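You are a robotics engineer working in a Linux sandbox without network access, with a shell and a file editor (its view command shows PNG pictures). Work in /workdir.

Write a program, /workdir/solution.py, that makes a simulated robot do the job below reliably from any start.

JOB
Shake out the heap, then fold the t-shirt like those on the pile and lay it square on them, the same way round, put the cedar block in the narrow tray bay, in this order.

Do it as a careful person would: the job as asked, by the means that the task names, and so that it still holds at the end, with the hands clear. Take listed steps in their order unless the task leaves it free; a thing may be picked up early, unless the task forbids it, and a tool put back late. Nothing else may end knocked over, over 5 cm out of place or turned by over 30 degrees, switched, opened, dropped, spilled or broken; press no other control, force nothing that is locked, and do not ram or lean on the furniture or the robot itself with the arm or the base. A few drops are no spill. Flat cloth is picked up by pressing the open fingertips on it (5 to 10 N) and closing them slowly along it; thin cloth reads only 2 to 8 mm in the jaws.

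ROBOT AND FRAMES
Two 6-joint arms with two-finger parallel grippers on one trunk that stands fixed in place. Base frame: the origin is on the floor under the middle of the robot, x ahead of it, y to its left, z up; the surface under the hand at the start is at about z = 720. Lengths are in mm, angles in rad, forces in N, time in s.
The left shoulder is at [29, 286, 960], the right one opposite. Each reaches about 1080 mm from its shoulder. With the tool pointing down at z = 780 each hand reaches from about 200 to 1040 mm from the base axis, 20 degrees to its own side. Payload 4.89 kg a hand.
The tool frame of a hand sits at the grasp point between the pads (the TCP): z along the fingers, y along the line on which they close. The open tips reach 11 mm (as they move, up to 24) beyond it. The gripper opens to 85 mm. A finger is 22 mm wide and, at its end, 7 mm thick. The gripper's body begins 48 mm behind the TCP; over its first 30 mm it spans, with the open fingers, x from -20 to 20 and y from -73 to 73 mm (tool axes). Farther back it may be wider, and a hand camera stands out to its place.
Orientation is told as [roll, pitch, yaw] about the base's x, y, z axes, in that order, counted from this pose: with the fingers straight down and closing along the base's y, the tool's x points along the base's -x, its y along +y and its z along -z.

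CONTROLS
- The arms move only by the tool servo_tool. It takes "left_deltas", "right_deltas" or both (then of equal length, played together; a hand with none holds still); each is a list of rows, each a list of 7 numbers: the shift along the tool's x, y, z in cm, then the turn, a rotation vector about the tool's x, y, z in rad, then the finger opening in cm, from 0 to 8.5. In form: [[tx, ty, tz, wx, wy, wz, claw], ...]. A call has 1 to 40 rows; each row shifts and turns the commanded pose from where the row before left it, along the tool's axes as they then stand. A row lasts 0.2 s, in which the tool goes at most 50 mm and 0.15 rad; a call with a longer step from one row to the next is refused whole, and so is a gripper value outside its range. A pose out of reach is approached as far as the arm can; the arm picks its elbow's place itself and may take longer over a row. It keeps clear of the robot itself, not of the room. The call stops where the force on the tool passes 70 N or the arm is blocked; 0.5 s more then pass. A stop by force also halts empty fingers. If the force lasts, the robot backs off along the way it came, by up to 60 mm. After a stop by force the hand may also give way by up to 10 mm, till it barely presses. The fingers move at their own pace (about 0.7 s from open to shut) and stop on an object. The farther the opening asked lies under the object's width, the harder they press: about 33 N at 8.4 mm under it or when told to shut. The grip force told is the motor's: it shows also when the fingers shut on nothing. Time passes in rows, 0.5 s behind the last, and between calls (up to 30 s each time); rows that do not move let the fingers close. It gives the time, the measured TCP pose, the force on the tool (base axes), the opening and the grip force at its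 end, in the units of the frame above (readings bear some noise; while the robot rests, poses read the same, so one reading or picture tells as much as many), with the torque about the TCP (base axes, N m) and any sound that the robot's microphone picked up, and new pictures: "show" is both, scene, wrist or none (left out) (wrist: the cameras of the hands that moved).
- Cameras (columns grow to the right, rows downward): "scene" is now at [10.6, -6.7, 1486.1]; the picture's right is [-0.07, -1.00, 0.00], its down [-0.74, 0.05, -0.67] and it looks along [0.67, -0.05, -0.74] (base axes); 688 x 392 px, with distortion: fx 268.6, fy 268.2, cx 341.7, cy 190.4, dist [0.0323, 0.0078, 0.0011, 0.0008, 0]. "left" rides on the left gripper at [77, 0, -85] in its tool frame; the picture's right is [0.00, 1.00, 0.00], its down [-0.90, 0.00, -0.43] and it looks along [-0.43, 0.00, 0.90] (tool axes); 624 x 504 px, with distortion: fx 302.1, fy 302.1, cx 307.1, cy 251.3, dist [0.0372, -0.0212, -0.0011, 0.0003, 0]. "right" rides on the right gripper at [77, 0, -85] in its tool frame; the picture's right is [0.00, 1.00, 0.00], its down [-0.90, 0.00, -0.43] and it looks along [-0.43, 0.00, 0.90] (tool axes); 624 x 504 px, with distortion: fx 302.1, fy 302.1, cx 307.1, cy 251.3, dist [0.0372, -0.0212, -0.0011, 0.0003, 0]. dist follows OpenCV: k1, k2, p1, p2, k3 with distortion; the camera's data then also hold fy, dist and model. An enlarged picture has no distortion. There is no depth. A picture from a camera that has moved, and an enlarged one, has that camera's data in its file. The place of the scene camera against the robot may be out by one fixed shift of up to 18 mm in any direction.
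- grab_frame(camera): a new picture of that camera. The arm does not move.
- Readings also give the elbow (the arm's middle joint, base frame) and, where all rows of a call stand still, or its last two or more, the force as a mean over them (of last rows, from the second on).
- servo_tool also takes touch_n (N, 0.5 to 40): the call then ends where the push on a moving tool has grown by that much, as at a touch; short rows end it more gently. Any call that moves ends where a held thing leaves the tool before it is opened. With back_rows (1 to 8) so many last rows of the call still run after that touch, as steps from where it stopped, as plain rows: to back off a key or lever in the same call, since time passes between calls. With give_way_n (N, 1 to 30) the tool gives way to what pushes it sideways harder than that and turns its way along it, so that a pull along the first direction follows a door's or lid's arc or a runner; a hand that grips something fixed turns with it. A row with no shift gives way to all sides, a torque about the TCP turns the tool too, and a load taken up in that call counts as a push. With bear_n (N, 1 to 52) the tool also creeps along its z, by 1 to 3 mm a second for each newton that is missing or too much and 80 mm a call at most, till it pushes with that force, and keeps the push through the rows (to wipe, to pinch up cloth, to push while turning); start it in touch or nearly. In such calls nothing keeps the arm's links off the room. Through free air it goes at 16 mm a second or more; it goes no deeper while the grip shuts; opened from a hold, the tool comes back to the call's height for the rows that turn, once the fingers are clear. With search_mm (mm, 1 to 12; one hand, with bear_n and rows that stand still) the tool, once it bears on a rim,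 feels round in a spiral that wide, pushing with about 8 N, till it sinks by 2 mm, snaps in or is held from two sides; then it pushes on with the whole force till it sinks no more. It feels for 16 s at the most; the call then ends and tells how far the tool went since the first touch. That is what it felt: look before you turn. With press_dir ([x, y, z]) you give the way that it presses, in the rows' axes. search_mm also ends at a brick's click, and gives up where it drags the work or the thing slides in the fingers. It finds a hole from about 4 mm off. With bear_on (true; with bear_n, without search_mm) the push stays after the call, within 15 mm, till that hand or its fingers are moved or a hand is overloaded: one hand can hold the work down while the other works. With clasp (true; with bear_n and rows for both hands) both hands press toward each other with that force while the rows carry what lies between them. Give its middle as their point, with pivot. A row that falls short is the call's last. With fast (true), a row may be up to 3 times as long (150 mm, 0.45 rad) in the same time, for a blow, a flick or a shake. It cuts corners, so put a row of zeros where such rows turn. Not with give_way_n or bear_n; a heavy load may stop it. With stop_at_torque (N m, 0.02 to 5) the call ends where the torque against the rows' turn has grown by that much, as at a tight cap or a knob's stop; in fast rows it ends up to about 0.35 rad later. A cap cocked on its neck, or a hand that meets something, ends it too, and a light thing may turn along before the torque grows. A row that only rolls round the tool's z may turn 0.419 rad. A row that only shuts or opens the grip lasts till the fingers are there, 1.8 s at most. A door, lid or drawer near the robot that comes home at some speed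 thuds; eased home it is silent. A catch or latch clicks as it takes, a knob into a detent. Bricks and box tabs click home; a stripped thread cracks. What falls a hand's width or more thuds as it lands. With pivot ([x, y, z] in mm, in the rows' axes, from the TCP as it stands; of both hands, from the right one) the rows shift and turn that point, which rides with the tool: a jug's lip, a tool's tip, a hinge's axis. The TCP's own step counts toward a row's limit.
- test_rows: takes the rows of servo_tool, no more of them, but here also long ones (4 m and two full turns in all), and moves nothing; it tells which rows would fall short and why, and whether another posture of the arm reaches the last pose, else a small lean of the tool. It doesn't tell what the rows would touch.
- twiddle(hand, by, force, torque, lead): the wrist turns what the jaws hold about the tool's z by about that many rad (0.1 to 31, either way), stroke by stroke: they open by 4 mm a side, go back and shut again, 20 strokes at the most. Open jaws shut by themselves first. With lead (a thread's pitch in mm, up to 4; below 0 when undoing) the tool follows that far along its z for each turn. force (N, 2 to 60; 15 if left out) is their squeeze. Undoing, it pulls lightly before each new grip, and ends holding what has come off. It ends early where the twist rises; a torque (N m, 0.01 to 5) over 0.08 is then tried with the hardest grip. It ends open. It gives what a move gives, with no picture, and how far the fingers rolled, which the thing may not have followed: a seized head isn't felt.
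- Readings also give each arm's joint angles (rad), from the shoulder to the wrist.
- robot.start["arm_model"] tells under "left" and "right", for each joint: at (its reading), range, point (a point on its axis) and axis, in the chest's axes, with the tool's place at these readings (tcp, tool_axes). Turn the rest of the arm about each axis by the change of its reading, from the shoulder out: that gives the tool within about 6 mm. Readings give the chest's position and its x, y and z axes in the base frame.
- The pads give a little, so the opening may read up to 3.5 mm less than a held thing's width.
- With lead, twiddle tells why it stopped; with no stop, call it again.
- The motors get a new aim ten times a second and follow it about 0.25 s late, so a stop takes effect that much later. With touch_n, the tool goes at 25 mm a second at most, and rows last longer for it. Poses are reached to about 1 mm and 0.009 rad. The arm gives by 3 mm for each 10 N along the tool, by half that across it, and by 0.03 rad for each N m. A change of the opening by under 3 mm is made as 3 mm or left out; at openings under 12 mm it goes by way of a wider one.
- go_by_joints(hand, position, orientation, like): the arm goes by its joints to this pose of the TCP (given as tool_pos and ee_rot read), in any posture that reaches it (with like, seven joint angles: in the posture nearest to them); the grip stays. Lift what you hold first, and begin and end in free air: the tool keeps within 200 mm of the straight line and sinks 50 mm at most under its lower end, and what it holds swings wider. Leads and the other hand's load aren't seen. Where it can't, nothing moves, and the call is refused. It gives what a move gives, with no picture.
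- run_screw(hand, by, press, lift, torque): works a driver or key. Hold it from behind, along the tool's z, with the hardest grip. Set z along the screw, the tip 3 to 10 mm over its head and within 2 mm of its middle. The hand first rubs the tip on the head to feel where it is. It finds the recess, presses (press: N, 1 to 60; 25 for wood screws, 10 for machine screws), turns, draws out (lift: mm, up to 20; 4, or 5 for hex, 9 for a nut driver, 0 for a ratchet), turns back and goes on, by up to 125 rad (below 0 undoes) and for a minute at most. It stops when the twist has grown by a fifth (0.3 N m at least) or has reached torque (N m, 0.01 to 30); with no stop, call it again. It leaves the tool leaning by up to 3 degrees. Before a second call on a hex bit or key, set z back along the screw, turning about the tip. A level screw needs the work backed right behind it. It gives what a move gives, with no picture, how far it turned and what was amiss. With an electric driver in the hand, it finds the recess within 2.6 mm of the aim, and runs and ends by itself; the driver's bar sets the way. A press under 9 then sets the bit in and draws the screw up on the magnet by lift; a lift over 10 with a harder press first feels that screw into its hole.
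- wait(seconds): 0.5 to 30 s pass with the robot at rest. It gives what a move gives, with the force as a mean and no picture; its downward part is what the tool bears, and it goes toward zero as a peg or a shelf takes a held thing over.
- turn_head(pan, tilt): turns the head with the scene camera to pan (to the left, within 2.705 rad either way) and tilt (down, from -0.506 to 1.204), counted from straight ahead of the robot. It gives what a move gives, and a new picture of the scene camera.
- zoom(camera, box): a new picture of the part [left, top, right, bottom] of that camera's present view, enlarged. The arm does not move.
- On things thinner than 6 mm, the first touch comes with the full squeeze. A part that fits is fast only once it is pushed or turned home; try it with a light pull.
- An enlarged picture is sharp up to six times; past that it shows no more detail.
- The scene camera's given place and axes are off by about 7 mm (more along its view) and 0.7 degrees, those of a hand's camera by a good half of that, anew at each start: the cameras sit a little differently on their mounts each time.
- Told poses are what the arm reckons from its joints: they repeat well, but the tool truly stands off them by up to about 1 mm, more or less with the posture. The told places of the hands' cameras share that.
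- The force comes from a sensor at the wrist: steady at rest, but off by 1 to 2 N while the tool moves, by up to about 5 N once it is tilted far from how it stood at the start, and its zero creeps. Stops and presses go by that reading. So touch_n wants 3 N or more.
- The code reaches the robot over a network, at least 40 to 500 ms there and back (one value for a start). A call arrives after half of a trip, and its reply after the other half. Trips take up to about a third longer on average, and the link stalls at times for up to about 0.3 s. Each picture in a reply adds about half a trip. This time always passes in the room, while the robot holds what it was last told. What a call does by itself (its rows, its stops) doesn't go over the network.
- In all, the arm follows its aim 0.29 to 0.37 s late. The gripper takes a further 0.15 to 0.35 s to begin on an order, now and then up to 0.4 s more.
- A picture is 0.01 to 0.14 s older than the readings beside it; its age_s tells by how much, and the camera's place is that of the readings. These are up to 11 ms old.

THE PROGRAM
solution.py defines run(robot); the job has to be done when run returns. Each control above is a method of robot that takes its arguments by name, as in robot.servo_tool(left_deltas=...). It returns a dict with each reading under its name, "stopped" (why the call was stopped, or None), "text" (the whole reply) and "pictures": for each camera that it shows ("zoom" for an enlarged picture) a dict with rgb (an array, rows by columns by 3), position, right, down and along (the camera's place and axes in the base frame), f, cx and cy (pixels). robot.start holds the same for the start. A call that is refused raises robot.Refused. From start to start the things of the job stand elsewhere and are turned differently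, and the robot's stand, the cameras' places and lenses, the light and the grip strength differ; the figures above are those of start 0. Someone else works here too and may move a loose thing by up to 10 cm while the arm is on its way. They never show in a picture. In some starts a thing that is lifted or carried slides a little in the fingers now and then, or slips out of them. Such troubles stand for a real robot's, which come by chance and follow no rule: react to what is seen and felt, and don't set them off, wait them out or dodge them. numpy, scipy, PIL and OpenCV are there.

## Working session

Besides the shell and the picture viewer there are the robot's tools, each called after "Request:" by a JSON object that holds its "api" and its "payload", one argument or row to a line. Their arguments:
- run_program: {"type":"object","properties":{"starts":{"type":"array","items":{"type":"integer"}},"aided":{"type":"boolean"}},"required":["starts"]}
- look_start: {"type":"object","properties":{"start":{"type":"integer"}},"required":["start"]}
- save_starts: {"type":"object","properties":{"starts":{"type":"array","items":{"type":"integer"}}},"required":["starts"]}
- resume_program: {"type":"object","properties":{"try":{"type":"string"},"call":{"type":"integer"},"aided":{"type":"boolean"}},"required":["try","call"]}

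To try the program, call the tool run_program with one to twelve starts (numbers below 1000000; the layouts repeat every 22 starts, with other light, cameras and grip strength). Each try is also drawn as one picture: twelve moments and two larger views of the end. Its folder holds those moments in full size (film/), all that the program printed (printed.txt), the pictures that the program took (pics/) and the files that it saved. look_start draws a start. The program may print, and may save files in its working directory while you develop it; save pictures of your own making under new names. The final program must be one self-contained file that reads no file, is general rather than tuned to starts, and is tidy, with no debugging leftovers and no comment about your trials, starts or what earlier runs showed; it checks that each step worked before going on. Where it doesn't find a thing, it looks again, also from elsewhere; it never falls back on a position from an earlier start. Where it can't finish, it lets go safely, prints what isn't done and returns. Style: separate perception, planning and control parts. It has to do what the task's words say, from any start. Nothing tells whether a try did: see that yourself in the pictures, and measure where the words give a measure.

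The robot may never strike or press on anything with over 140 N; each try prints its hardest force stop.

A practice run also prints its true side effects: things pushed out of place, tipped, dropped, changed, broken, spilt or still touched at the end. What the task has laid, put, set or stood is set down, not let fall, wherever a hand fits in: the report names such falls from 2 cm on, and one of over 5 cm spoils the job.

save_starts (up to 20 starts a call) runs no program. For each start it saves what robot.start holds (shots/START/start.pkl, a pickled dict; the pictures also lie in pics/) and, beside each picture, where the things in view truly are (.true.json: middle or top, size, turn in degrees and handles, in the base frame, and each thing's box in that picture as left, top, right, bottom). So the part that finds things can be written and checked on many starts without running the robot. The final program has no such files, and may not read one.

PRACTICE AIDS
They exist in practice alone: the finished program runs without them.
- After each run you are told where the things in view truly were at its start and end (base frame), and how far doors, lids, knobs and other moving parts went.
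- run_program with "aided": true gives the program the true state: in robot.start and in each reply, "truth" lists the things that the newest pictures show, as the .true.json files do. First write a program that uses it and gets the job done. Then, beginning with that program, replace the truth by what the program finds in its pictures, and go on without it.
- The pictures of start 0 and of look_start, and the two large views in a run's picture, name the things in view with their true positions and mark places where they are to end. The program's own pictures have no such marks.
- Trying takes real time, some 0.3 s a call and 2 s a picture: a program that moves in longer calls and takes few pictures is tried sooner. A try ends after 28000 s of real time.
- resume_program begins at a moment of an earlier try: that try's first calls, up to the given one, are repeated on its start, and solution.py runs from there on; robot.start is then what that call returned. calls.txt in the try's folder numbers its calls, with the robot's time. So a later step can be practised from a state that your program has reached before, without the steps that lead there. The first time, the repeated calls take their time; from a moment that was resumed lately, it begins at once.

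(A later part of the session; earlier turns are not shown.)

```bash
cd /workdir; cat src/b_see.py
```

```text
# ---------------------------------------------------------------- perception

FINGER_SHADES = [np.array([(0, 400), (160, 303), (212, 303), (212, 375), (165, 504), (0, 504)]),
                 np.array([(624, 400), (464, 303), (402, 303), (402, 375), (450, 504), (624, 504)])]


def project(picture, points):
    """Pixels of points in the base frame."""
    offset = points - np.asarray(picture["position"], float)
    depth = np.maximum(offset @ np.asarray(picture["along"], float), 1e-3)
    x, y = offset @ np.asarray(picture["right"], float) / depth, offset @ np.asarray(picture["down"], float) / depth
    if picture.get("dist") is not None:
        k1, k2, p1, p2, k3 = picture["dist"]
        r2 = np.minimum(x * x + y * y, 3.0)
        k = 1 + r2 * (k1 + r2 * (k2 + r2 * k3))
        x, y = x * k + 2 * p1 * x * y + p2 * (r2 + 2 * x * x), y * k + p1 * (r2 + 2 * y * y) + 2 * p2 * x * y
    return np.stack([picture["cx"] + picture["f"] * x, picture["cy"] + picture.get("fy", picture["f"]) * y], -1)


def sample(picture, points):
    """Colours at a grid of points, and which of them the picture shows; open fingers hide a part of a hand's."""
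    pixels = np.clip(project(picture, points), -1e4, 1e4).astype(np.float32)
    free = np.ones(picture["rgb"].shape[:2], np.uint8)
    if picture.get("hand"):
        cv2.fillPoly(free, FINGER_SHADES, 0)
    colours = cv2.remap(np.ascontiguousarray(picture["rgb"]), pixels, None, cv2.INTER_LINEAR, None, cv2.BORDER_REPLICATE)
    return colours, cv2.remap(free, pixels, None, cv2.INTER_NEAREST) > 0


def tints(colours):
    """Red against green and blue against green, both free of brightness."""
    red, green, blue = np.moveaxis(cv2.GaussianBlur(colours.astype(np.float32), (0, 0), 0.8), -1, 0)
    return (red - green) / (red + green + 12), (blue - green) / (blue + green + 12)


def is_cloth(colours):
    red, blue = tints(colours)
    return (red > 0.115) & (blue > -0.04)


def is_ink(colours, cloth):
    """The dark parts of the print, told from the brightness of the cloth in this mask."""
    red = cv2.GaussianBlur(colours[..., 0], (0, 0), 0.8)
    return red < 0.58 * np.median(red[cloth])


def is_mat(colours):
    red, blue = tints(colours)
    return (red < -0.07) & (blue < -0.02)


def is_wood(colours):
    red, blue = tints(colours)
    return (red > 0.13) & (blue < -0.085)


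class TopView:
    """Pictures laid onto a square of the table: columns run along x, rows along y."""

    def __init__(self, pictures, centre, reach, cell=2.0):
        self.pictures, self.cell = pictures, cell
        self.corner = np.asarray(centre, float) - reach
        steps = np.arange(0, 2 * reach, cell)
        self.grid = self.corner + np.stack(np.meshgrid(steps, steps), -1)

    def layer(self, picture, z):
        return sample(picture, np.dstack([self.grid, np.full(self.grid.shape[:2], z)]))

    def footprint(self, test, heights):
        """Where all pictures that show a spot agree on the colour at all these heights, and what is shown at all."""
        agreed, shown = np.ones(self.grid.shape[:2], bool), np.zeros(self.grid.shape[:2], bool)
        for picture in self.pictures:
            for z in heights:
                colours, free = self.layer(picture, z)
                agreed &= test(colours) | ~free
                shown |= free
        return agreed & shown, shown

    def blobs(self, mask, least_area):
        """The connected parts of a mask, largest first."""
        count, labels, stats, _ = cv2.connectedComponentsWithStats(mask.astype(np.uint8))
        areas = stats[:, cv2.CC_STAT_AREA] * self.cell ** 2
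        return [labels == k for k in sorted(range(1, count), key=lambda k: -areas[k]) if areas[k] >= least_area]

    def read(self, image, points):
        cells = (np.asarray(points, float) - self.corner) / self.cell
        return map_coordinates(image, [cells[..., 1], cells[..., 0]], order=1, mode="nearest")


def is_cut_off(mask, shown):
    border = np.pad(~shown[1:-1, 1:-1], 1, constant_values=True)
    return bool((cv2.dilate(mask.astype(np.uint8), np.ones((5, 5))) & border).sum() > 10)


def solid_area(mask, cell):
    """The area of a mask without its thin lines."""
    return float(cv2.morphologyEx(mask.astype(np.uint8), cv2.MORPH_OPEN, np.ones((4, 4))).sum()) * cell ** 2


def find_mat(view):
    """The rectangle of the mat, however it is turned."""
    points = np.zeros((0, 2))
    for part in view.blobs(view.footprint(is_mat, [TABLE_Z])[0], 1500):
        box = box_around(np.vstack([points, view.grid[part]]))
        if max(box.length, box.width) < MAT_SIZE[0] + 25 and min(box.length, box.width) < MAT_SIZE[1] + 25:
            points = np.vstack([points, view.grid[part]])
    mat = box_around(points) if len(points) else None
    return mat if mat and min(mat.length, mat.width) > MAT_SIZE[1] - 35 else None


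def camera_axes(picture):
    return np.array([picture[name] for name in ("right", "down", "along")], float)


def remounted(picture, error):
    """The picture with its camera shifted and turned by a mount error, told in the camera's own axes."""
    axes = camera_axes(picture)
    right, down, along = Rotation.from_rotvec(error[3:]).as_matrix().T @ axes
    return dict(picture, position=np.asarray(picture["position"], float) + error[:3] @ axes,
                right=right, down=down, along=along)


def calibrate_on_mat(pictures, mat):
    """The mount errors of the hands' cameras that make all their pictures agree on the mat, and that mat."""
    sightings = []
    for picture in pictures:
        view = TopView([picture], mat.origin, 340, 1.5)
        colours, free = view.layer(picture, TABLE_Z)
        green = is_mat(colours).astype(np.uint8)
        hidden = cv2.dilate((~free | is_cloth(colours) | is_wood(colours)).astype(np.uint8), np.ones((17, 17)))
        edge = (green > cv2.erode(green, np.ones((3, 3)))) & (hidden == 0) & (np.abs(mat.distance(view.grid)) < 20)
        points = view.grid[edge][::4]
        rays = (np.c_[points, np.full(len(points), TABLE_Z)] - picture["position"]) @ camera_axes(picture).T
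        sightings.append((picture, rays))
    spread = np.tile([4.0, 4.0, 4.0, 0.007, 0.007, 0.007], 2)

    def build(x):
        errors = dict(zip(HANDS, (x[:12] * spread).reshape(2, 6)))
        return errors, Box(mat.origin + x[12:14], mat.angle + x[14] / 200, mat.length + x[15], mat.width + x[16])

    def misses(x):
        errors, box = build(x)
        result = [x[:12], x[12:] / 20]
        for picture, rays in sightings:
            true = remounted(picture, errors[picture["hand"]])
            ways = rays @ camera_axes(true)
            hits = true["position"] + ways * ((TABLE_Z - true["position"][2]) / ways[:, 2:])
            off = box.distance(hits[:, :2])
            result.append(0.3 * off / (1 + (off / 3) ** 2) ** 0.25)
        return np.concatenate(result)

    return build(least_squares(misses, np.zeros(17), max_nfev=40).x)


def find_heap_and_pile(view, mat):
    """Rough places of the two patches of cloth near the mat; the heap is the nearer one."""
    parts = view.blobs(binary_fill_holes(view.footprint(is_cloth, [TABLE_Z + 40])[0]), 5000)
    places = sorted((view.grid[part].mean(axis=0) for part in parts), key=lambda p: norm(p - mat.origin))
    places = [p for p in places if norm(p - mat.origin) < 700]
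    return places[:2] if len(places) > 1 else None


def find_pile(view, near, top_z=PILE_Z):
    """The pile's top shirt, directed from its print to its collar."""
    cloth, shown = view.footprint(is_cloth, [top_z - 8])
    closed = cv2.morphologyEx(cloth.astype(np.uint8), cv2.MORPH_CLOSE, np.ones((int(16 / view.cell),) * 2))
    parts = view.blobs(binary_fill_holes(closed), 25000)
    if not parts:
        return None
    part = min(parts, key=lambda p: norm(view.grid[p].mean(axis=0) - near))
    pile = box_around(view.grid[part])
    printed = (pile.distance(view.grid) < -22) & is_ink(view.layer(view.pictures[0], top_z)[0], part)
    if is_cut_off(part, shown) or printed.sum() * view.cell ** 2 < 400:
        return None
    return pile.facing(angle_of(pile.origin - view.grid[printed].mean(axis=0)))


def find_tray(view, pile):
    """The tray under the pile, directed away from its narrow bay, from the bright lines of rim and divider."""
    colours, _ = view.layer(view.pictures[0], TRAY_RIM_Z)
    light = cv2.GaussianBlur(np.log(colours.min(axis=2).astype(np.float32) + 10), (0, 0), 0.8 / view.cell)
    ridge = np.minimum(cv2.morphologyEx(light, cv2.MORPH_TOPHAT, np.ones((int(9 / view.cell),) * 2)), 0.15)
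    ridge = cv2.GaussianBlur(ridge, (0, 0), 1.2 / view.cell)
    ridge[is_cloth(colours)] = 0
    x, y = TRAY_SIZE[0] / 2 - 2, TRAY_SIZE[1] / 2 - 2
    divider = np.linspace((BAY_WIDTH / 2 + 2 - BAY_OFFSET, -y), (BAY_WIDTH / 2 + 2 - BAY_OFFSET, y), 40)
    lines = np.vstack([outline_points(rectangle((-x, x), (-y, y)), 6), divider])

    def dimness(place):
        return -view.read(ridge, Frame(place[:2], place[2] / 150).world(lines)).mean()

    guesses = [np.r_[pile.world((-end * along, across)), 150 * (pile.angle + turn + (end < 0) * np.pi)]
               for end in (1, -1) for along in range(4, 50, 3) for across in range(-18, 19, 3)
               for turn in np.arange(-0.08, 0.081, 0.02)]
    start = min(guesses, key=dimness)
    best = minimize(dimness, start, method="Nelder-Mead", options={"initial_simplex": start + 2 * np.eye(4, 3)})
    return Box(best.x[:2], wrap(best.x[2] / 150), *TRAY_SIZE) if best.fun < -0.035 else None


def find_block(view, within, foot_z=TABLE_Z):
    """The block's footprint, with its length along its direction."""
    wood, shown = view.footprint(is_wood, [foot_z + 2, foot_z + BLOCK_SIZE[2] - 2])
    for part in view.blobs(wood & (within.distance(view.grid) < 0), 700):
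        block = box_around(view.grid[part])
        block = block if block.length > block.width else block.facing(block.angle + np.pi / 2)
        if abs(block.length - BLOCK_SIZE[0]) < 18 and abs(block.width - BLOCK_SIZE[1]) < 15 and not is_cut_off(part, shown):
            return block
    return None


class Cloth:
    """The loose shirt as seen from above."""

    def __init__(self, view, mask, cut_off):
        self.view, self.mask, self.cut_off = view, mask, cut_off
        self.points = view.grid[mask]
        self.centre, self.area = self.points.mean(axis=0), len(self.points) * view.cell ** 2
        contour = max(cv2.findContours(mask.astype(np.uint8), cv2.RETR_EXTERNAL, cv2.CHAIN_APPROX_NONE)[0], key=len)
        self.outline = outline_points(view.corner + contour[:, 0] * view.cell, 3.0)
        outside, inside = (cv2.distanceTransform(m.astype(np.uint8), cv2.DIST_L2, 5) for m in (~mask, mask))
        self.gaps = (outside - inside) * view.cell

    def gap(self, points):
        """How far points lie off the cloth; below zero on it."""
        return self.view.read(self.gaps, points)

    def shows_print(self):
        ink = self.view.footprint(lambda colours: is_ink(colours, self.mask), [TABLE_Z + 5])[0]
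        return solid_area(ink & (self.gaps < -40), self.view.cell) > 500

    def tips(self, radius=45.0):
        """Corners that stick out: (place, direction into the cloth, share of a disc there that is cloth)."""
        size = 2 * int(radius / self.view.cell) + 1
        disc = cv2.getStructuringElement(cv2.MORPH_ELLIPSE, (size, size)).astype(np.float32)
        shares = self.view.read(cv2.filter2D(self.mask.astype(np.float32), -1, disc / disc.sum()), self.outline)
        lowest = np.min([np.roll(shares, k) for k in range(-10, 11)], axis=0)
        found = []
        for k in np.flatnonzero((shares <= lowest) & (shares < 0.42)):
            tip = self.outline[k]
            near = self.points[np.linalg.norm(self.points - tip, axis=1) < radius]
            found.append((tip, unit(near.mean(axis=0) - tip), float(shares[k])))
        return found

    def tip_near(self, place, within):
        tips = [tip for tip in self.tips() if norm(tip[0] - place) < within]
        return min(tips, key=lambda tip: norm(tip[0] - place)) if tips else None

    def edge_along(self, start, direction, span=330.0):
        """Where the cloth ends on the way from a point on it in this direction."""
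        way = start + np.arange(0, span)[:, None] * direction
        on = np.flatnonzero(self.gap(way) < 0)
        return way[on[-1]] if len(on) else start


def measure_flat(cloth, frame):
    """The shirt's frame as its sides and hem give it, and the worst flaw in the outline of its body."""
    def edges(stations, way):
        return frame.local([cloth.edge_along(frame.world(at), heading(frame.angle + way)) for at in stations])

    along, across = np.arange(230.0, 431, 20), np.arange(-120.0, 121, 20)
    for _ in range(2):
        left, right = (edges([(u, 0) for u in along], way)[:, 1] for way in (np.pi / 2, -np.pi / 2))
        hem, top = (edges([(230, v) for v in across], way)[:, 0] for way in (0, np.pi))
        slope, offset = np.polyfit(along, (left + right) / 2, 1)
        frame = Frame(frame.world((np.median(hem) - HEM_U, offset)), frame.angle + slope)
    shoulders = np.interp(np.abs(across), HALF_SHIRT[:3, 1], HALF_SHIRT[:3, 0])
    return frame, float(np.abs(np.r_[left - right - 2 * BODY_V, hem - HEM_U, top - shoulders]).max())


def find_cloth(view, table, tray):
    plain, shown = view.footprint(is_cloth, [TABLE_Z + 3])
    plain &= (table.distance(view.grid) < 60) & (tray.distance(view.grid) > 4)
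    closed = cv2.morphologyEx(plain.astype(np.uint8), cv2.MORPH_CLOSE, np.ones((4, 4)), borderValue=0)
    parts = view.blobs(binary_fill_holes(np.roll(closed, (-1, -1), (0, 1))), 6000)
    return Cloth(view, parts[0], is_cut_off(parts[0], shown)) if parts else None


def hangs_print_toward(picture, left, right):
    """Whether the shirt that hangs by its hem between these two points shows its print to this camera."""
    across, drop = np.meshgrid(np.arange(-100, 100, 2.0), np.arange(170, 360, 2.0))
    points = (left + right) / 2 + across[..., None] * unit(left - right) - drop[..., None] * np.array([0, 0, 1])
    colours = sample(picture, points)[0]
    cloth = binary_fill_holes(is_cloth(colours))
    return cloth.any() and solid_area(cloth & is_ink(colours, cloth), 2.0) > 500


@dataclass(frozen=True)
class Lie:
    """How the shirt lies: flat in this frame, but for the part beyond a crease, which is turned over."""
    frame: Frame
    crease: Frame = None
    misfit: float = 0.0

    def beyond(self, points):
        return self.crease.local(points)[..., 0] if self.crease else np.full(np.shape(points)[:-1], -1.0)

    def place(self, points):
        """Where points of the flat shirt lie."""
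        points = np.asarray(points, float)
        if self.crease:
            points = points - 2 * np.maximum(self.beyond(points), 0)[..., None] * heading(self.crease.angle)
        return self.frame.world(points)

    def layers(self):
        """The outlines of the flat part and of the turned one."""
        beyond, result = self.beyond(SHIRT), []
        for sign in (-1, 1):
            kept = []
            for k in range(len(SHIRT)):
                if sign * beyond[k] * sign * beyond[k - 1] < 0:
                    kept.append(SHIRT[k - 1] + (SHIRT[k] - SHIRT[k - 1]) * beyond[k - 1] / (beyond[k - 1] - beyond[k]))
                if sign * beyond[k] >= 0:
                    kept.append(SHIRT[k])
            result.append(self.place(kept) if len(kept) > 2 else None)
        return result

    def lies_free(self, point):
        """Whether a point of the shirt is clear of the other layer, or is an end of the crease."""
        beyond = float(self.beyond(point))
        other = self.layers()[int(beyond < 0)]
        if other is None or abs(beyond) < 45:
            return True
        return cv2.pointPolygonTest(other.astype(np.float32), tuple(self.place(point)), True) < -22


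class ShirtFit:
    """Fits the shirt's pattern, flat or with one crease, to the outline of the cloth."""
    CELL = 4.0

    def __init__(self, cloth):
        self.cloth = cloth
        self.corner = cloth.centre - 460
        steps = np.arange(0, 920, self.CELL)
        gaps = cloth.gap(self.corner + np.stack(np.meshgrid(steps, steps), -1))
        self.price = (np.sign(gaps) * np.minimum(1 + np.abs(gaps) / 25, 3)).astype(np.float32)
        self.all_missed = -float(self.price[gaps < 0].sum())

    def misfit(self, lie):
        """The area where pattern and cloth differ, counted more the deeper it is, as a share of the cloth's."""
        drawn = np.zeros(self.price.shape, np.uint8)
        for layer in lie.layers():
            if layer is not None:
                cv2.fillPoly(drawn, [np.round((layer - self.corner) / self.CELL * 16).astype(np.int32)], 255, cv2.LINE_AA, 4)
        return (float((self.price * drawn).sum()) / 255 + self.all_missed) * self.CELL ** 2 / self.cloth.area

    def refined(self, lie):
        middle = np.array([220.0, 0.0])

        def build(x):
            angle = lie.frame.angle + x[2] / 200
            frame = Frame(lie.frame.world(middle) + x[:2] - Frame(np.zeros(2), angle).world(middle), angle)
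            crease = lie.crease and Frame(lie.crease.world((x[3], 0)), lie.crease.angle + x[4] / 200)
            return Lie(frame, crease)

        count = 5 if lie.crease else 3
        best = minimize(lambda x: self.misfit(build(x)), np.zeros(count), method="Nelder-Mead",
                        options={"initial_simplex": 14 * np.eye(count + 1, count), "xatol": 0.7, "fatol": 1e-3})
        return replace(build(best.x), misfit=best.fun)

    def centred(self, lie):
        middle = np.mean(np.vstack([outline_points(x, 20) for x in lie.layers() if x is not None]), axis=0)
        return replace(lie, frame=Frame(lie.frame.origin + self.cloth.outline.mean(axis=0) - middle, lie.frame.angle))

    def flat(self):
        guesses = [self.centred(Lie(Frame(np.zeros(2), a))) for a in np.arange(0, 2 * np.pi, np.pi / 18)]
        return min(map(self.refined, sorted(guesses, key=self.misfit)[:3]), key=lambda lie: lie.misfit)

    def creased(self, held):
        """The best lie with a crease between the two places where the hands let go."""
        rim, span, guesses = outline_points(SHIRT, 18), norm(held[1] - held[0]), []
        middle = (held[0] + held[1]) / 2
        toward = np.sign(left_of(held[1] - held[0]) @ (self.cloth.centre - middle))
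        for a in rim:
            for b in rim[np.abs(np.linalg.norm(rim - a, axis=1) - min(span + 15, 530)) < 34]:
                angle = angle_of(held[1] - held[0]) - angle_of(b - a)
                crease = Frame((a + b) / 2, angle_of(-toward * left_of(b - a)))
                if crease.local((230.0, 0.0))[0] < 25:
                    guesses.append(Lie(Frame(middle - Frame(np.zeros(2), angle).world((a + b) / 2), angle), crease))
        best = []
        for guess in sorted(guesses, key=self.misfit):
            if len(best) < 6 and all(abs(wrap(guess.frame.angle - b.frame.angle)) > 0.3 for b in best):
                best.append(guess)
        return min(map(self.refined, best), key=lambda lie: lie.misfit) if best else None
```

```bash
cd /workdir; cat src/c_plan.py
```

```text
# ---------------------------------------------------------------- planning

SHOULDER = {hand: np.array([60.0, 420.0 * SIDE[hand], 960.0]) for hand in HANDS}
UPPER_ARM, FOREARM, WRIST_LINK, TOOL_LENGTH = 425.0, 392.0, 100.0, 242.0
EASY_STRETCH, FULL_STRETCH = 797.0, 810.0
REST = {hand: Pose(np.array([470.0, 310.0 * SIDE[hand], 1050.0]), opening=85.0) for hand in HANDS}
TIP_REACH, PINCH_OPENING = 22.5, 36.0
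FOLD_V = 110.0
SIDE_INSET, SIDE_SLACK, SIDE_LIFT, SIDE_LEAN, SIDE_OPENING, SIDE_Z = 12.0, 14.0, 0.75, 0.5, 36.0, 12.0
SIDE_HEM_U = 440.0
CROSS_INSET, CROSS_SHORT, CROSS_LIFT, CROSS_LEAN, CROSS_OPENING, CROSS_Z = 12.0, 44.0, 0.7, 0.5, 36.0, 22.0
CARRY_V, CARRY_INSET, CARRY_OPENING, CARRY_LEAN, CARRY_END, CARRY_Z, CARRY_LEAD = 78.0, 10.0, 40.0, 0.4, 14.0, 34.0, 35.0
TRAY_HOLD, TRAY_HOLD_Z, UPRIGHT_REACH = np.array([2 - TRAY_SIZE[0] / 2, 0.0]), TABLE_Z + 30, 893.0
BLOCK_HOLD_Z, BLOCK_LIFT = TABLE_Z + 20, 27.0


def distance_from(hand, xy):
    return np.linalg.norm(np.asarray(xy)[..., :2] - SHOULDER[hand][:2], axis=-1)


def bearing(hand, xy):
    return angle_of(np.asarray(xy)[:2] - SHOULDER[hand][:2])


def wrist_points(hand, point, lean):
    """The three wrist joints from the hand inward and the normal of the arm's plane; lean may be a stack."""
    tilt = np.linalg.norm(lean, axis=-1, keepdims=True)
    fingers = np.concatenate([lean * np.sinc(tilt / np.pi), -np.cos(tilt)], -1)
    centre = point - TOOL_LENGTH * fingers
    x, y, _ = np.moveaxis(centre - SHOULDER[hand], -1, 0)
    swing = np.arctan2(y, x) + SIDE[hand] * np.arcsin(134 / np.maximum(np.hypot(x, y), 140))
    normal = np.stack([-np.sin(swing), np.cos(swing), 0 * swing], -1)
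    link = np.cross(fingers, normal)
    inner = centre - WRIST_LINK * link / np.linalg.norm(link, axis=-1, keepdims=True)
    return centre, inner, inner + 127 * SIDE[hand] * normal, normal


def stretch(hand, point, lean):
    return np.linalg.norm(wrist_points(hand, point, lean)[2] - SHOULDER[hand], axis=-1)


def reaches(hand, pose, limit=FULL_STRETCH):
    return stretch(hand, pose.point, pose.lean) <= limit + 0.5


def leaned_to_reach(hand, pose, way=None, limit=EASY_STRETCH, most=1.45):
    """The pose with just as much more lean, outward or the given way, as the arm needs to get there."""
    if stretch(hand, pose.point, pose.lean) <= limit:
        return pose
    leans = pose.lean + np.arange(0, 1.5, 0.005)[:, None] * (heading(bearing(hand, pose.xy)) if way is None else way)
    leans = leans[np.linalg.norm(leans, axis=1) <= max(most, norm(pose.lean) + 1e-6)]
    return pose.but(lean=leans[np.argmin(np.maximum(stretch(hand, pose.point, leans), limit))])


def shelf_gap(hand, point, lean, mat):
    """The room between the wrist and the wall shelf."""
    centre, inner, outer, _ = wrist_points(hand, point, lean)
    joints = np.stack([centre + (centre - point) / 8, centre, inner + 0.4 * (inner - centre), outer])
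    before, below = SHELF_X - mat.local(joints[..., :2])[..., 0], SHELF_Z - joints[..., 2]
    return np.where(np.minimum(before, below) > 0, np.hypot(before, below), np.maximum(before, below)).min(axis=0) - 52


def ducked(hand, pose, mat, room=15.0):
    """The pose, leaned toward the wall by as much as keeps the wrist clear of the shelf."""
    if mat is None or shelf_gap(hand, pose.point, pose.lean, mat) >= room:
        return pose
    leans = pose.lean + np.arange(0, 1.2, 0.01)[:, None] * heading(mat.angle)
    return pose.but(lean=leans[np.argmax(np.minimum(shelf_gap(hand, pose.point, leans, mat), room))])


def wall_gap(hand, pose, mat):
    """The room between the arm and the wall at the table's right end."""
    centres, radii = arm_spheres(hand, pose)
    return float((mat.local(centres[:, :2])[:, 1] - radii).min() - TABLE_Y[0])


def arm_spheres(hand, pose):
    """Centres and radii of spheres that cover the arm."""
    centre, inner, outer, normal = wrist_points(hand, pose.point, pose.lean)
    ahead, up, inward = np.array([normal[1], -normal[0], 0]), np.array([0, 0, 1.0]), -SIDE[hand] * normal
    span = min(norm(outer - SHOULDER[hand]), UPPER_ARM + FOREARM - 1)
    rise = np.arctan2(outer[2] - SHOULDER[hand][2], (outer - SHOULDER[hand]) @ ahead)
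    rise += np.arccos(np.clip((UPPER_ARM ** 2 + span ** 2 - FOREARM ** 2) / (2 * UPPER_ARM * span), -1, 1))
    elbow = SHOULDER[hand] + UPPER_ARM * (np.cos(rise) * ahead + np.sin(rise) * up)
    axes, width = pose.axes, 12 + pose.opening / 2

    def tool(*offset):
        return pose.point + axes @ offset

    links = [(SHOULDER[hand] + 138 * inward, elbow + 138 * inward, 62), (elbow, outer, 52), (outer, inner, 52),
             (inner + 0.4 * (inner - centre), centre, 50), (tool(0, 0, -TOOL_LENGTH - 30), tool(0, 0, -90), 48),
             (tool(0, -width, -45), tool(0, width, -45), 30), (tool(77, 0, -85), tool(50, 0, -120), 32)]
    return np.vstack([np.linspace(a, b, 9) for a, b, _ in links]), np.repeat([radius for *_, radius in links], 9)


def clearance(poses):
    """The gap between the two arms."""
    (a, radii_a), (b, radii_b) = (arm_spheres(hand, leaned_to_reach(hand, poses[hand])) for hand in HANDS)
    return float((np.linalg.norm(a[:, None] - b, axis=2) - radii_a[:, None] - radii_b).min())


def way_clearance(now, legs):
    least = np.inf
    for leg in legs:
        then = {**now, **leg}
        least = min(least, *(clearance({h: now[h].toward(then[h], k) for h in HANDS}) for k in np.linspace(0.1, 1, 10)))
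        now = then
    return least


def free_route(now, goals, free_hands):
    """Legs that take the hands to their goals without the arms meeting; free hands may step aside."""
    rest = {hand: REST[hand].but(opening=now[hand].opening) for hand in free_hands}
    one_by_one = [{hand: pose} for hand, pose in goals.items()]
    routes = [[goals], [{**rest, **goals}], one_by_one, one_by_one[::-1]]
    routes += [[rest] + route for route in routes]
    gaps = []
    for route in routes:
        gaps.append(way_clearance(now, route))
        if gaps[-1] > 10:
            break
    if max(gaps) < -12:
        raise Trouble("the arms are in each other's way")
    return routes[int(np.argmax(gaps))]


def usable_yaw(hand, xy, yaw, near=None):
    """Of the two yaws that give this line of closing, the one in the wrist's range that is nearer to the wish."""
    straight = bearing(hand, xy)
    first = straight + wrap(yaw - straight, np.pi)
    choices = [y for y in (first, first - np.pi, first + np.pi) if abs(y - straight) < 2.55]
    return min(choices, key=lambda y: abs(y - (straight if near is None else near)))


def pinch_pose(hand, xy, closing, near_yaw=None, opening=PINCH_OPENING, least_lean=0.0):
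    """Open fingertips on the table round a point, closing along the given line or as near to it as reach allows."""
    wanted, outward = usable_yaw(hand, xy, angle_of(closing) + np.pi / 2, near_yaw), bearing(hand, xy)
    for share in np.linspace(0, 1, 7):
        yaw = wanted + share * wrap(outward - wanted, np.pi)
        way = heading(outward + wrap(yaw - outward, np.pi))
        pose = leaned_to_reach(hand, Pose(at_height(xy, TABLE_Z + TIP_REACH), yaw, least_lean * way, opening), way, 792, 0.6)
        if reaches(hand, pose, EASY_STRETCH) and (norm(pose.lean) < 0.46 or share == 1):
            tilt = norm(pose.lean)
            tips = at_height(xy + way * min(8.0, 50 * tilt), TABLE_Z + 11 * np.sin(tilt))
            return pose.but(point=tips - TIP_REACH * pose.axes[:, 2])
    return None


def effort(poses):
    """A price for holding these poses: long reaches and arms close together are dear, the impossible is infinite."""
    if any(pose is None for pose in poses.values()):
        return np.inf
    price = sum(max(distance_from(hand, pose.xy) - 700, 0) ** 2 / 100 for hand, pose in poses.items())
    gap = clearance(poses) if len(poses) == 2 else np.inf
    return price + 10 * max(60 - gap, 0) if gap > 0 else np.inf


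def survey_poses(centre):
    """Two poses that look down at a place from its left and from its right."""
    middle = centre * min(1.0, 760 / norm(centre))
    ahead = angle_of(centre - (-400, 0))
    return {hand: Pose(at_height(middle + 125 * SIDE[hand] * left_of(heading(ahead)), 1160), ahead - SIDE[hand] * np.pi / 2,
                       opening=85.0) for hand in HANDS}


def look_pose(hand, xy, height, yaw=None):
    """A pose that has the place in the middle of what the hand's camera sees past its fingers."""
    yaw = bearing(hand, xy) if yaw is None else yaw
    for slant in np.arange(0.0, 0.8, 0.05):
        back = heading(bearing(hand, xy)) * height * np.tan(slant) + heading(yaw) * (0.2 * height - 77)
        pose = Pose(at_height(xy - back, TABLE_Z + height - 85), yaw, heading(bearing(hand, xy)) * slant, 85.0)
        if reaches(hand, pose, EASY_STRETCH):
            return pose
    return None


def calibration_poses(centre):
    """Views of the mat from different sides and heights."""
    ahead = angle_of(centre - (-400, 0))
    frame = Frame(centre * min(1.0, 760 / norm(centre)), ahead)
    views = [survey_poses(centre)]
    for x, y, z, turn in ((-110, 125, 960, 0.0), (0, 185, 1100, 1.3)):
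        views.append({hand: Pose(at_height(frame.world((x, y * SIDE[hand])), z), ahead + turn * SIDE[hand], opening=85.0)
                      for hand in HANDS})
    return [{hand: pose for hand, pose in view.items() if distance_from(hand, pose.xy) < 930} for view in views]


def table_of(mat):
    return Box(mat.world((np.mean(TABLE_X), np.mean(TABLE_Y))), mat.angle, np.ptp(TABLE_X), np.ptp(TABLE_Y))


def choose_work_frame(mat, tray, block):
    """Where the shirt is to lie flat, hem toward the robot: on the table, clear of things, and in both arms' reach."""
    rim, table = outline_points(SHIRT, 25), table_of(mat)
    needs = {hand: np.array([(450, 158 * s, 860), (450, -158 * s, 880), (150, 225 * s, 880), (150, 0, 920),
                             (0, 156 * s, 990), (90, 250 * s, 930)]) for hand, s in (("left", -1), ("right", 1))}

    def price(frame):
        edge = frame.world(rim)
        total = 6 * max(table.distance(edge).max() + 45, 0) ** 2 + 6 * max(45 - tray.distance(edge).min(), 0) ** 2
        if block is not None:
            total += 4 * max(50 - block.distance(frame.world(np.vstack([rim, rim * 0.7 + (70, 0)]))).min(), 0) ** 2
        for hand, need in needs.items():
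            total += (np.maximum(distance_from(hand, frame.world(need[:, :2])) - need[:, 2], 0) ** 2).sum()
        return total + (40 * wrap(frame.angle - np.pi)) ** 2 + 0.005 * norm(frame.world((230, 0)) - mat.origin) ** 2

    frames = [Frame(mat.world((x, y)) - 230 * heading(angle), angle) for x in range(-60, 201, 15)
              for y in range(-160, 201, 15) for angle in np.pi + np.arange(-1.2, 1.21, 0.1)]
    return min(frames, key=price)


def chord_poses(now, middle, z, direction, span, lean=np.zeros(2), apart=0.0):
    """Both hands round a middle, the left one in that direction, their yaws turned along with the line between them."""
    turn, poses = wrap(angle_of(direction) - angle_of(now["left"].xy - now["right"].xy)), {}
    for hand in HANDS:
        xy = middle + SIDE[hand] * direction * span / 2
        yaw = np.clip(now[hand].yaw + turn, bearing(hand, xy) - 2.7, bearing(hand, xy) + 2.7)
        poses[hand] = Pose(at_height(xy, z), yaw, lean - apart * SIDE[hand] * direction)
    return poses


def fold_arc(hand, start, end, lift, lean, count):
    """Poses that carry the fingertips from a pinch over to an end point along half an ellipse, leaning as they go."""
    poses, tips = [], start.point + TIP_REACH * start.axes[:, 2]
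    for turn in np.linspace(0, np.pi, count + 1)[1:]:
        point = tips + (end - tips) * (1 - np.cos(turn)) / 2 + (0, 0, lift * np.sin(turn))
        pose = leaned_to_reach(hand, Pose(point + (0, 0, TIP_REACH), start.yaw, start.lean + lean * turn / np.pi))
        poses.append(pose.but(point=point - TIP_REACH * pose.axes[:, 2]))
    return poses


def plan_side_fold(frame, side, sleeve, hem):
    """The pinches and the legs that turn one side of the shirt over, the hand at the hem leaning out of the way."""
    out, plans = side * left_of(heading(frame.angle)), []
    for near in HANDS:
        for away, over in ((0.0, 1), (0.15, 1), (0.3, 1), (0.3, 0.4), (0.45, 0.4), (0.45, 0)):
            spots = {near: hem, OTHER[near]: sleeve}
            poses = {hand: pinch_pose(hand, xy, out, None, SIDE_OPENING, away * (hand == near)) for hand, xy in spots.items()}
            if np.isinf(effort(poses)):
                continue
            arcs = {}
            for hand, xy in spots.items():
                radius = (xy - frame.origin) @ out - FOLD_V
                end = at_height(xy - (2 * radius - SIDE_SLACK) * out, TABLE_Z + SIDE_Z)
                arcs[hand] = fold_arc(hand, poses[hand], end, SIDE_LIFT * radius, SIDE_LEAN * out * (1 if hand == near else over), 12)
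            legs = [{hand: arcs[hand][k] for hand in HANDS} for k in range(12)]
            gap = min(map(clearance, legs[2::3]))
            if gap > -10 and all(reaches(hand, arcs[hand][-1]) for hand in HANDS):
                plans.append((effort(poses) + 400 * away + 100 * (1 - over) + 40 * max(15 - gap, 0), poses, legs))
    if not plans:
        raise Trouble("a side of the shirt is out of reach")
    return min(plans, key=lambda plan: plan[0])[1:]


def plan_lay(held, pile, length):
    """Legs that lift a packet by its fold, trail it over the pile's collar end and lay it down, and their price."""
    way, span = -heading(pile.angle), norm(held["left"].xy - held["right"].xy) + 3
    start, chord = (held["left"].xy + held["right"].xy) / 2, unit(held["left"].xy - held["right"].xy)
    top, plans = PILE_Z + length + 40, []
    for apart in (0.0, 0.15, 0.3):
        def over_pile(along, z, lean=0.0):
            return chord_poses(held, pile.origin + along * way, z, left_of(way), span, -lean * way, apart)

        end = length / 2 - CARRY_END
        ends = (over_pile(end, PILE_Z + CARRY_Z, lean) for lean in np.linspace(CARRY_LEAN, 0, 5))
        down = next((poses for poses in ends if all(reaches(hand, poses[hand], EASY_STRETCH) for hand in HANDS)),
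                    over_pile(end, PILE_Z + CARRY_Z))
        legs = [chord_poses(held, start - along * left_of(chord), z, chord, span, apart=apart * share)
                for along, z, share in ((45, TABLE_Z + 150, 0.5), (70, top, 1))]
        legs += [over_pile(-length / 2 - CARRY_LEAD, top), over_pile(-length / 2, PILE_Z + length), down]
        gap = way_clearance(held, legs)
        if gap > -5 and all(reaches(hand, leaned_to_reach(hand, leg[hand], most=1.0)) for leg in legs for hand in HANDS):
            plans.append((1000 * apart + 40 * max(12 - gap, 0), legs))
    return min(plans, key=lambda plan: plan[0]) if plans else (np.inf, None)


def packet_pinches(packet):
    """Both hands on the packet's fold."""
    return {hand: pinch_pose(hand, packet.world((CARRY_INSET - packet.length / 2, CARRY_V * SIDE[hand])), heading(packet.angle),
                             packet.angle - SIDE[hand] * np.pi / 2, CARRY_OPENING) for hand in HANDS}


def tray_hold(tray, twist):
    """The right hand on the outer wall of the tray's narrow bay."""
    return Pose(at_height(tray.world(TRAY_HOLD), TRAY_HOLD_Z), tray.angle + twist)


class TrayTrip:
    """Plans how the tray slides and turns to a place where both hands can lay the packet on its pile."""

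    def __init__(self, mat, tray, pile, packet, block):
        self.mat, self.table, self.tray, self.pile, self.packet = mat, table_of(mat), tray, pile, packet
        self.things = np.vstack([outline_points(box.corners(), 20) for box in (packet, block) if box] + [packet.origin])
        self.spots = mat.world([(x, y) for x in range(-130, 261, 15) for y in range(-560, 281, 15)])

    def room(self, spots, angle):
        """For the tray at these spots: its gap to the things on the table, and how far it hangs over the table's edge."""
        shape = replace(self.tray, origin=np.zeros(2), angle=angle)
        return (shape.distance(self.things - spots[:, None]).min(axis=1),
                self.table.distance(spots[:, None] + shape.corners()).max(axis=1))

    def goals(self):
        """Places for the tray, the most promising first."""
        found, middle = [], self.tray.local(self.pile.origin)
        for turn in np.arange(-0.9, 1.21, 0.15):
            at = Frame(np.zeros(2), self.packet.angle + np.pi + turn)
            gap, overhang = self.room(self.spots, at.angle)
            price = 2 * np.maximum(overhang + 15, 0) ** 2 + 300 * turn ** 2
            for hand in HANDS:
                for along, easy in ((-110, 780), (160, 860)):
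                    far = distance_from(hand, self.spots + at.world(middle + (along, -CARRY_V * SIDE[hand])))
                    price += np.maximum(far - easy, 0) ** 2 / 12
            usable = (gap > 28) & (overhang < 40) & (distance_from("right", self.spots + at.world(TRAY_HOLD)) < UPRIGHT_REACH - 8)
            order = [k for k in np.argsort(price) if usable[k]][:30:3]
            found += [(price[k], replace(self.tray, origin=self.spots[k], angle=at.angle)) for k in order]
        return sorted(found, key=lambda goal: goal[0])

    def is_free(self, a, b, twist):
        count = 2 + int(norm(b.origin - a.origin) / 30 + abs(b.angle - a.angle) / 0.2)
        for share in np.linspace(0, 1, count)[1:]:
            tray = Frame(a.origin + share * (b.origin - a.origin), a.angle + share * (b.angle - a.angle))
            hold, (gap, overhang) = tray_hold(tray, twist), self.room(tray.origin[None], tray.angle)
            if (gap[0] < 10 or overhang[0] > 70 or not 330 < distance_from("right", hold.xy) < UPRIGHT_REACH + 5
                    or abs(hold.yaw - bearing("right", hold.xy)) > 2.7 or wall_gap("right", hold, self.mat) < 8):
                return False
        return True

    def route(self, goal):
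        """The tray's stations on the way to a goal, turning where it has room, and the hand's twist against it."""
        radius, start = norm(TRAY_SIZE) / 2 + 10, self.tray
        clear = np.linalg.norm(self.things - self.spots[:, None], axis=2).min(axis=1) > radius
        spots = self.spots[clear & (self.mat.local(self.spots)[:, 1] > TABLE_Y[0] + radius + 10)]
        price = np.linalg.norm(spots - start.origin, axis=1) + np.linalg.norm(spots - goal.origin, axis=1)
        price += 3 * np.maximum(self.table.distance(spots) + radius, 0)
        short = wrap(goal.angle - start.angle)
        for spot in spots[np.argsort(price)][:240:4]:
            for turn in (short, short - np.sign(short) * 2 * np.pi):
                twist = wrap(bearing("right", spot) - start.angle - turn / 2 - np.pi / 2, np.pi)
                twist = bearing("right", spot) - start.angle - turn / 2 - twist
                stations = [start, *(replace(start, origin=origin, angle=start.angle + turned)
                                     for origin, turned in ((spot, 0), (spot, turn), (goal.origin, turn)))]
                if all(self.is_free(a, b, twist) for a, b in zip(stations, stations[1:])):
                    return stations, twist
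        return None

    def plan(self):
        held, priced = packet_pinches(self.packet), []
        if np.isinf(effort(held)):
            raise Trouble("the folded shirt is out of reach")
        for price, goal in self.goals()[:60]:
            if len(priced) < 4 or price < min(total for total, _ in priced):
                total = price + plan_lay(held, self.pile.carried(self.tray, goal), self.packet.length)[0]
                priced += [(total, goal)] if np.isfinite(total) else []
        for _, goal in sorted(priced, key=lambda choice: choice[0])[:8]:
            route = self.route(goal)
            if route:
                return route
        raise Trouble("the tray cannot be brought into both hands' reach")


def block_hold(hand, block, near_yaw):
    """A hand round the block's ends."""
    return Pose(at_height(block.origin, BLOCK_HOLD_Z), usable_yaw(hand, block.origin, block.angle + np.pi / 2, near_yaw), opening=85.0)


def bay_of(tray):
    return Box(tray.world((-BAY_OFFSET, 0)), tray.angle + np.pi / 2, TRAY_SIZE[1] - 15, BAY_WIDTH)


def place_in_bay(tray):
    """The spot nearest to the bay's middle where the right hand can set the block down."""
    spots = [bay_of(tray).world((along, 0)) for along in (0, 20, -20, 40, -40, 55, -55)]
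    return min(spots, key=lambda xy: max(distance_from("right", xy), UPRIGHT_REACH - 10))
```

```bash
cd /workdir; sed -n 1,300p src/e_job.py
```

```text
# ---------------------------------------------------------------- the job

def note(text):
    print(text)


class Workplace:
    """Where things are: the table, the tray with its pile, the block, and the place chosen for the shirt."""

    def __init__(self, arms, eyes):
        self.arms, self.eyes = arms, eyes
        self.mat, self.heap, rough_pile = self.glance()
        arms.mat = self.mat
        self.calibrate()
        self.table = table_of(self.mat)
        self.pile = Box(rough_pile, 0.0)
        self.look_at_pile()
        self.work = choose_work_frame(self.mat, self.tray, self.block)
        self.ahead = -heading(self.work.angle)
        self.across = left_of(self.ahead)
        self.middle = self.work.world((230, 0))
        eyes.turn_head(angle_of(self.middle))

    def glance(self):
        """Finds mat, heap and pile roughly with the scene camera, clearing its view and turning it if need be."""
        picture = self.arms.robot.start["pictures"]["scene"]
        for pan in (0.0, -0.6, 0.6, None):
            view = TopView([picture], (600, 0), 1100, 4.0)
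            mat = find_mat(view)
            places = mat and find_heap_and_pile(view, mat)
            if places:
                return mat.facing(angle_of(places[1] - mat.origin) + np.pi / 2), *places
            if pan is None:
                raise Trouble("the mat, the heap and the pile were not all found")
            self.arms.travel({hand: REST[hand].but(point=REST[hand].point + (-100, 60 * SIDE[hand], 0)) for hand in HANDS})
            picture = self.eyes.turn_head(pan)

    def calibrate(self):
        pictures = [p for poses in calibration_poses(self.mat.origin) if poses for p in self.eyes.from_poses(poses)]
        seen = find_mat(TopView(pictures[:2], self.mat.origin, 340))
        self.eyes.errors, self.mat = calibrate_on_mat(pictures, seen.facing(self.mat.angle) if seen else self.mat)
        self.block = None
        self.notice_block([remounted(picture, self.eyes.errors[picture["hand"]]) for picture in pictures])

    def notice_block(self, pictures):
        """Keeps the block's place up to date from pictures that happen to show it."""
        blocks = (find_block(TopView([picture], self.mat.origin, 560), table_of(self.mat)) for picture in pictures)
        self.block = next(filter(None, blocks), self.block)

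    def pile_views(self):
        """Views of the pile from straight above, then from higher up and from both sides."""
        near = self.pile.origin
        for height, aside in ((440, 0), (520, 60), (520, -60)):
            pose = look_pose("right", near + aside * left_of(unit(near - SHOULDER["right"][:2])), height)
            yield TopView(self.eyes.from_poses({"right": pose}), near, 340, 1.0)

    def look_at_pile(self):
        for view in self.pile_views():
            pile = find_pile(view, self.pile.origin)
            tray = pile and find_tray(view, pile)
            if tray:
                self.pile, self.tray = pile, tray
                return
        raise Trouble("the pile on its tray was not found")

    def look_at_tray(self):
        """Finds the tray again, whatever lies on its pile. Returns the view that showed it."""
        for view in self.pile_views():
            top = find_pile(view, self.pile.origin)
            tray = find_tray(view, self.pile) or (top and find_tray(view, top))
            if tray:
                self.move_tray(tray)
                return view
        raise Trouble("the tray was not found")

    def move_tray(self, tray):
        self.pile, self.tray = self.pile.carried(self.tray, tray), tray

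    def look_at_cloth(self, near):
        """The shirt on the table, seen whole."""
        cloth = None
        for _ in range(3):
            pictures = self.eyes.over(near)
            self.notice_block(pictures)
            cloth = find_cloth(TopView(pictures, near, 560), self.table, self.tray)
            if cloth and not cloth.cut_off:
                break
            near = cloth.centre if cloth else self.middle + 0.5 * (self.middle - near)
        if cloth is None:
            raise Trouble("the shirt is not on the table")
        return cloth

    def can_pinch(self, xy):
        """Whether fingertips at this spot stand on the table, clear of the tray and the block."""
        return self.table.distance(xy) < -8 and all(box.distance(xy) > 30 for box in (self.tray, self.block) if box)


class Spreader:
    """Shakes the heap out till the shirt lies flat, print down, hem toward the robot."""
    ROUNDS = 14

    def __init__(self, arms, eyes, place):
        self.arms, self.eyes, self.place = arms, eyes, place
        self.released, self.hem_lays = None, 0

    def spread(self, near):
        for _ in range(self.ROUNDS):
            cloth = self.place.look_at_cloth(near)
            near, released, self.released = self.place.middle, self.released, None
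            fit = ShirtFit(cloth)
            flat = fit.flat()
            if self.is_ready(cloth, flat):
                return cloth, measure_flat(cloth, flat.frame)[0]
            creased = fit.creased(released) if released else None
            try:
                self.improve(cloth, creased if creased and creased.misfit < flat.misfit - 0.1 else flat, released or [])
            except Trouble as trouble:
                note(f"spreading goes on after: {trouble}")
                self.put_down()
        raise Trouble("the shirt could not be spread flat")

    def is_ready(self, cloth, flat):
        if flat.misfit > 0.28 or abs(wrap(flat.frame.angle - self.place.work.angle)) > 0.35 or cloth.shows_print():
            return False
        return measure_flat(cloth, flat.frame)[1] < min(17 + 3 * self.hem_lays, 28)

    def improve(self, cloth, lie, released):
        """Takes the best two corners that lie in the open, or else finds corners by letting the shirt hang."""
        if lie.misfit < (0.25 if lie.crease else 0.45):
            flip = np.array([1, -1])
            pairs = [(HEM_CORNER, HEM_CORNER * flip), (SLEEVE_TIP, SLEEVE_TIP * flip), (SLEEVE_TIP, HEM_CORNER),
                     (SLEEVE_TIP * flip, HEM_CORNER * flip)]
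            for number, pair in enumerate(pairs):
                tips = [cloth.tip_near(lie.place(point), 65) for point in pair]
                if all(tips) and all(map(lie.lies_free, pair)) and self.take_pair(tips, by_hem=number == 0):
                    return self.lay_by_hem() if number == 0 else self.lay_pair()
        if cloth.area < 38000:
            holder = self.take_heap(cloth)
            self.trail(holder, 270)
            holder = self.take_tail(holder, keep=False)
        else:
            holder = self.take_tip(cloth, released)
        self.trail(holder, 340)
        self.take_tail(holder, keep=True)
        return self.lay_pair()

    def put_down(self):
        """Lays whatever is still held over the middle of the work place and lets go."""
        arms, place = self.arms, self.place
        for hand in [hand for hand in HANDS if hand not in arms.holding or arms.gap(hand) < 1.0]:
            arms.let_go([hand])
        if len(arms.holding) == 2 and min(arms.pose[hand].point[2] for hand in HANDS) > 850:
            arms.let_go([max(HANDS, key=lambda hand: distance_from(hand, place.middle))])
        if len(arms.holding) == 1 and arms.pose[min(arms.holding)].point[2] > 800:
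            hand = min(arms.holding)
            arms.travel({OTHER[hand]: REST[OTHER[hand]]})
            arms.move({hand: Pose(at_height(place.middle - 150 * SIDE[hand] * place.across, 1230), arms.pose[hand].yaw)},
                      {hand: Pose(at_height(place.middle + 170 * SIDE[hand] * place.across, 780), arms.pose[hand].yaw)})
        if arms.holding:
            arms.let_go(list(arms.holding))

    def take_heap(self, cloth):
        """Grabs the top of the heap, lower each time that the fingers shut on nothing."""
        arms = self.arms
        hand = min(HANDS, key=lambda h: distance_from(h, cloth.centre) - 60 * (h == "right"))
        deepest = cloth.view.grid[cloth.gaps < 0.8 * cloth.gaps.min()].mean(axis=0)
        low = pinch_pose(hand, deepest, left_of(heading(bearing(hand, deepest))), opening=40.0)
        if low is None:
            raise Trouble("the heap is out of reach")
        for height in (62, 35, 12):
            arms.travel({hand: low.raised(150), OTHER[hand]: REST[OTHER[hand]]})
            arms.go({hand: low.raised(height)})
            arms.grip([hand], 0.0)
            if arms.gap(hand) > 1.2:
                arms.holding.add(hand)
                return hand
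            arms.grip([hand], 40.0)
        raise Trouble("the fingers found no hold on the heap")

    def corner_pinch(self, hand, tip):
        xy = tip[0] + 17 * tip[1]
        return pinch_pose(hand, xy, left_of(tip[1])) if self.place.can_pinch(xy) else None

    def take_tip(self, cloth, released):
        """Pinches the corner that sticks out most, rather not one that was just let go."""
        choices = [(tip[2] + effort({hand: pose}) / 8000 - norm(tip[0] - cloth.centre) / 2000
                    + 0.3 * any(norm(tip[0] - xy) < 90 for xy in released), hand, pose)
                   for tip in cloth.tips() for hand in HANDS for pose in [self.corner_pinch(hand, tip)] if pose]
        if not choices:
            return self.take_heap(cloth)
        _, hand, pose = min(choices, key=lambda choice: choice[0])
        self.arms.travel({OTHER[hand]: REST[OTHER[hand]], hand: pose.raised(70)})
        if not self.arms.pinch({hand: pose}):
            raise Trouble("a corner was missed")
        return hand

    def trail(self, hand, aside):
        """Lets the shirt hang from one hand, shakes it, and lays it out sideways with its lowest end in the open."""
        arms, place = self.arms, self.place
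        way, line, now = SIDE[hand] * place.across, place.work.world((270, 0)), arms.pose[hand]
        yaw = now.yaw - wrap(now.yaw - bearing(hand, line), np.pi) * 0.5
        high = Pose(at_height(line - 160 * way, 1275), yaw)
        arms.go({hand: now.but(point=at_height(now.xy + 0.25 * (high.xy - now.xy), 1030)), OTHER[hand]: REST[OTHER[hand]]},
                {hand: high})
        arms.shake(at_height(70 * way, -20))
        arms.go({hand: Pose(at_height(line + aside * way, 895), yaw, -0.35 * way)})

    def take_tail(self, holder, keep):
        """The free hand pinches the far end of what the holder has laid out."""
        arms, place, hand = self.arms, self.place, OTHER[holder]
        way = SIDE[holder] * place.across
        near = place.work.world((270, 0)) - 40 * way
        for _ in range(3):
            pose = look_pose(hand, near, 470, usable_yaw(hand, near, angle_of(way), angle_of(way)))
            cloth = find_cloth(TopView(self.eyes.from_poses({hand: pose}), near, 420), place.table, place.tray)
            tips = sorted(cloth.tips() if cloth else [], key=lambda tip: 150 * tip[2] - norm(tip[0] - arms.pose[holder].xy))
            poses = [pose for pose in (self.corner_pinch(hand, tip) for tip in tips[:2])
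                     if pose and clearance({**arms.pose, hand: pose}) > 0]
            if not poses:
                break
            if arms.pinch({hand: poses[0]}):
                if not keep:
                    arms.go({hand: arms.pose[hand].raised(120)})
                    arms.let_go([holder], 60.0)
                return hand
            arms.let_go([hand])
        raise Trouble("the end of the shirt could not be pinched")

    def take_pair(self, tips, by_hem):
        """Pinches two corners, each with the hand that suits it. Returns False where no hands can."""
        choices = []
        for left, right in (tips, tips[::-1]):
            chord, poses = unit(left[0] - right[0]), {}
            for hand, tip in zip(HANDS, (left, right)):
                poses[hand] = self.corner_pinch(hand, tip)
                if by_hem and poses[hand]:
                    poses[hand] = pinch_pose(hand, tip[0] + 18 * tip[1], left_of(chord), angle_of(chord) - np.pi * (hand == "left"))
            choices.append((effort(poses) + 400 * (1 - chord @ self.place.across), poses))
        price, poses = min(choices, key=lambda choice: choice[0])
        if np.isinf(price):
            return False
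        if not self.arms.pinch(poses):
            raise Trouble("a corner was missed")
        return True

    def abreast(self, u, z, span, lean=0.0):
        """Both hands side by side over the work place."""
        place = self.place
        return chord_poses(self.arms.pose, place.work.world((u, 0)), z, place.across, span, lean * place.ahead)

    def hang(self, u, z, widest, lean=0.0):
        """Lifts the shirt with both hands, pulls it taut and shakes it. Returns the hands' distance."""
        arms = self.arms
        span = min(norm(arms.pose["left"].xy - arms.pose["right"].xy), widest - 30)
        up = {hand: arms.pose[hand].but(point=at_height(arms.pose[hand].xy, 900)) for hand in HANDS}
        arms.go(up, self.abreast(u, z, span, lean))
        span = arms.pull_taut(widest)
        arms.shake(at_height(-45 * self.place.ahead, -25))
        return span

    def release(self):
        self.released = [self.arms.pose[hand].xy + 15 * self.arms.pose[hand].axes[:2, 2] for hand in HANDS]
        self.arms.let_go(HANDS)

    def lay_toward_robot(self, span):
        z = TABLE_Z + HEM_U + 15
        for u in range(0, 250, 10):
            poses = self.abreast(u, z, span, 0.8)
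            if all(reaches(hand, leaned_to_reach(hand, pose, most=1.3), EASY_STRETCH + 5) for hand, pose in poses.items()):
                break
        self.arms.go(poses, self.abreast(u + HEM_U, TABLE_Z + 32, span, 0.8))
        self.release()

    def lay_pair(self):
        """Lays out the shirt from any two corners: away from the robot if they are far apart, else toward it."""
        span = self.hang(330, 1165, 570)
        if span < 430:
            return self.lay_toward_robot(span)
        self.arms.go(*(self.abreast(u, z, span) for u, z in ((430, 1095), (430, 1075), (70, TABLE_Z + 36))))
        return self.release()

    def lay_by_hem(self):
        """Lays the shirt flat from its hem's corners, first changing hands if it would land print up."""
        arms = self.arms
        for changed in (False, True):
            span = self.hang(200, 1225, 380, 0.6)
            left, right = (arms.pose[hand].point + 20 * arms.pose[hand].axes[:, 2] for hand in HANDS)
            picture = self.eyes.close_up(self.eyes.scene(), (left + right) / 2 - (0, 0, 270), 260)
            if changed or abs(span - 320) > 45 or hangs_print_toward(picture, left, right):
                break
            self.change_hands(span)
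        self.lay_toward_robot(span)
        self.hem_lays += 1

    def change_hands(self, span):
        """Sets the hem down pointing at the robot, and takes each corner with the other hand."""
        place, arms = self.place, self.arms
        middle, line = place.work.world((265, 0)), place.ahead
        arms.go(*(chord_poses(arms.pose, middle + aside * place.across, z, line, span, lean * place.across + 0.3 * line)
                  for aside, z, lean in ((90, 1200, 0.0), (40, 960, 0.2), (-110, TABLE_Z + 34, 0.5))))
```

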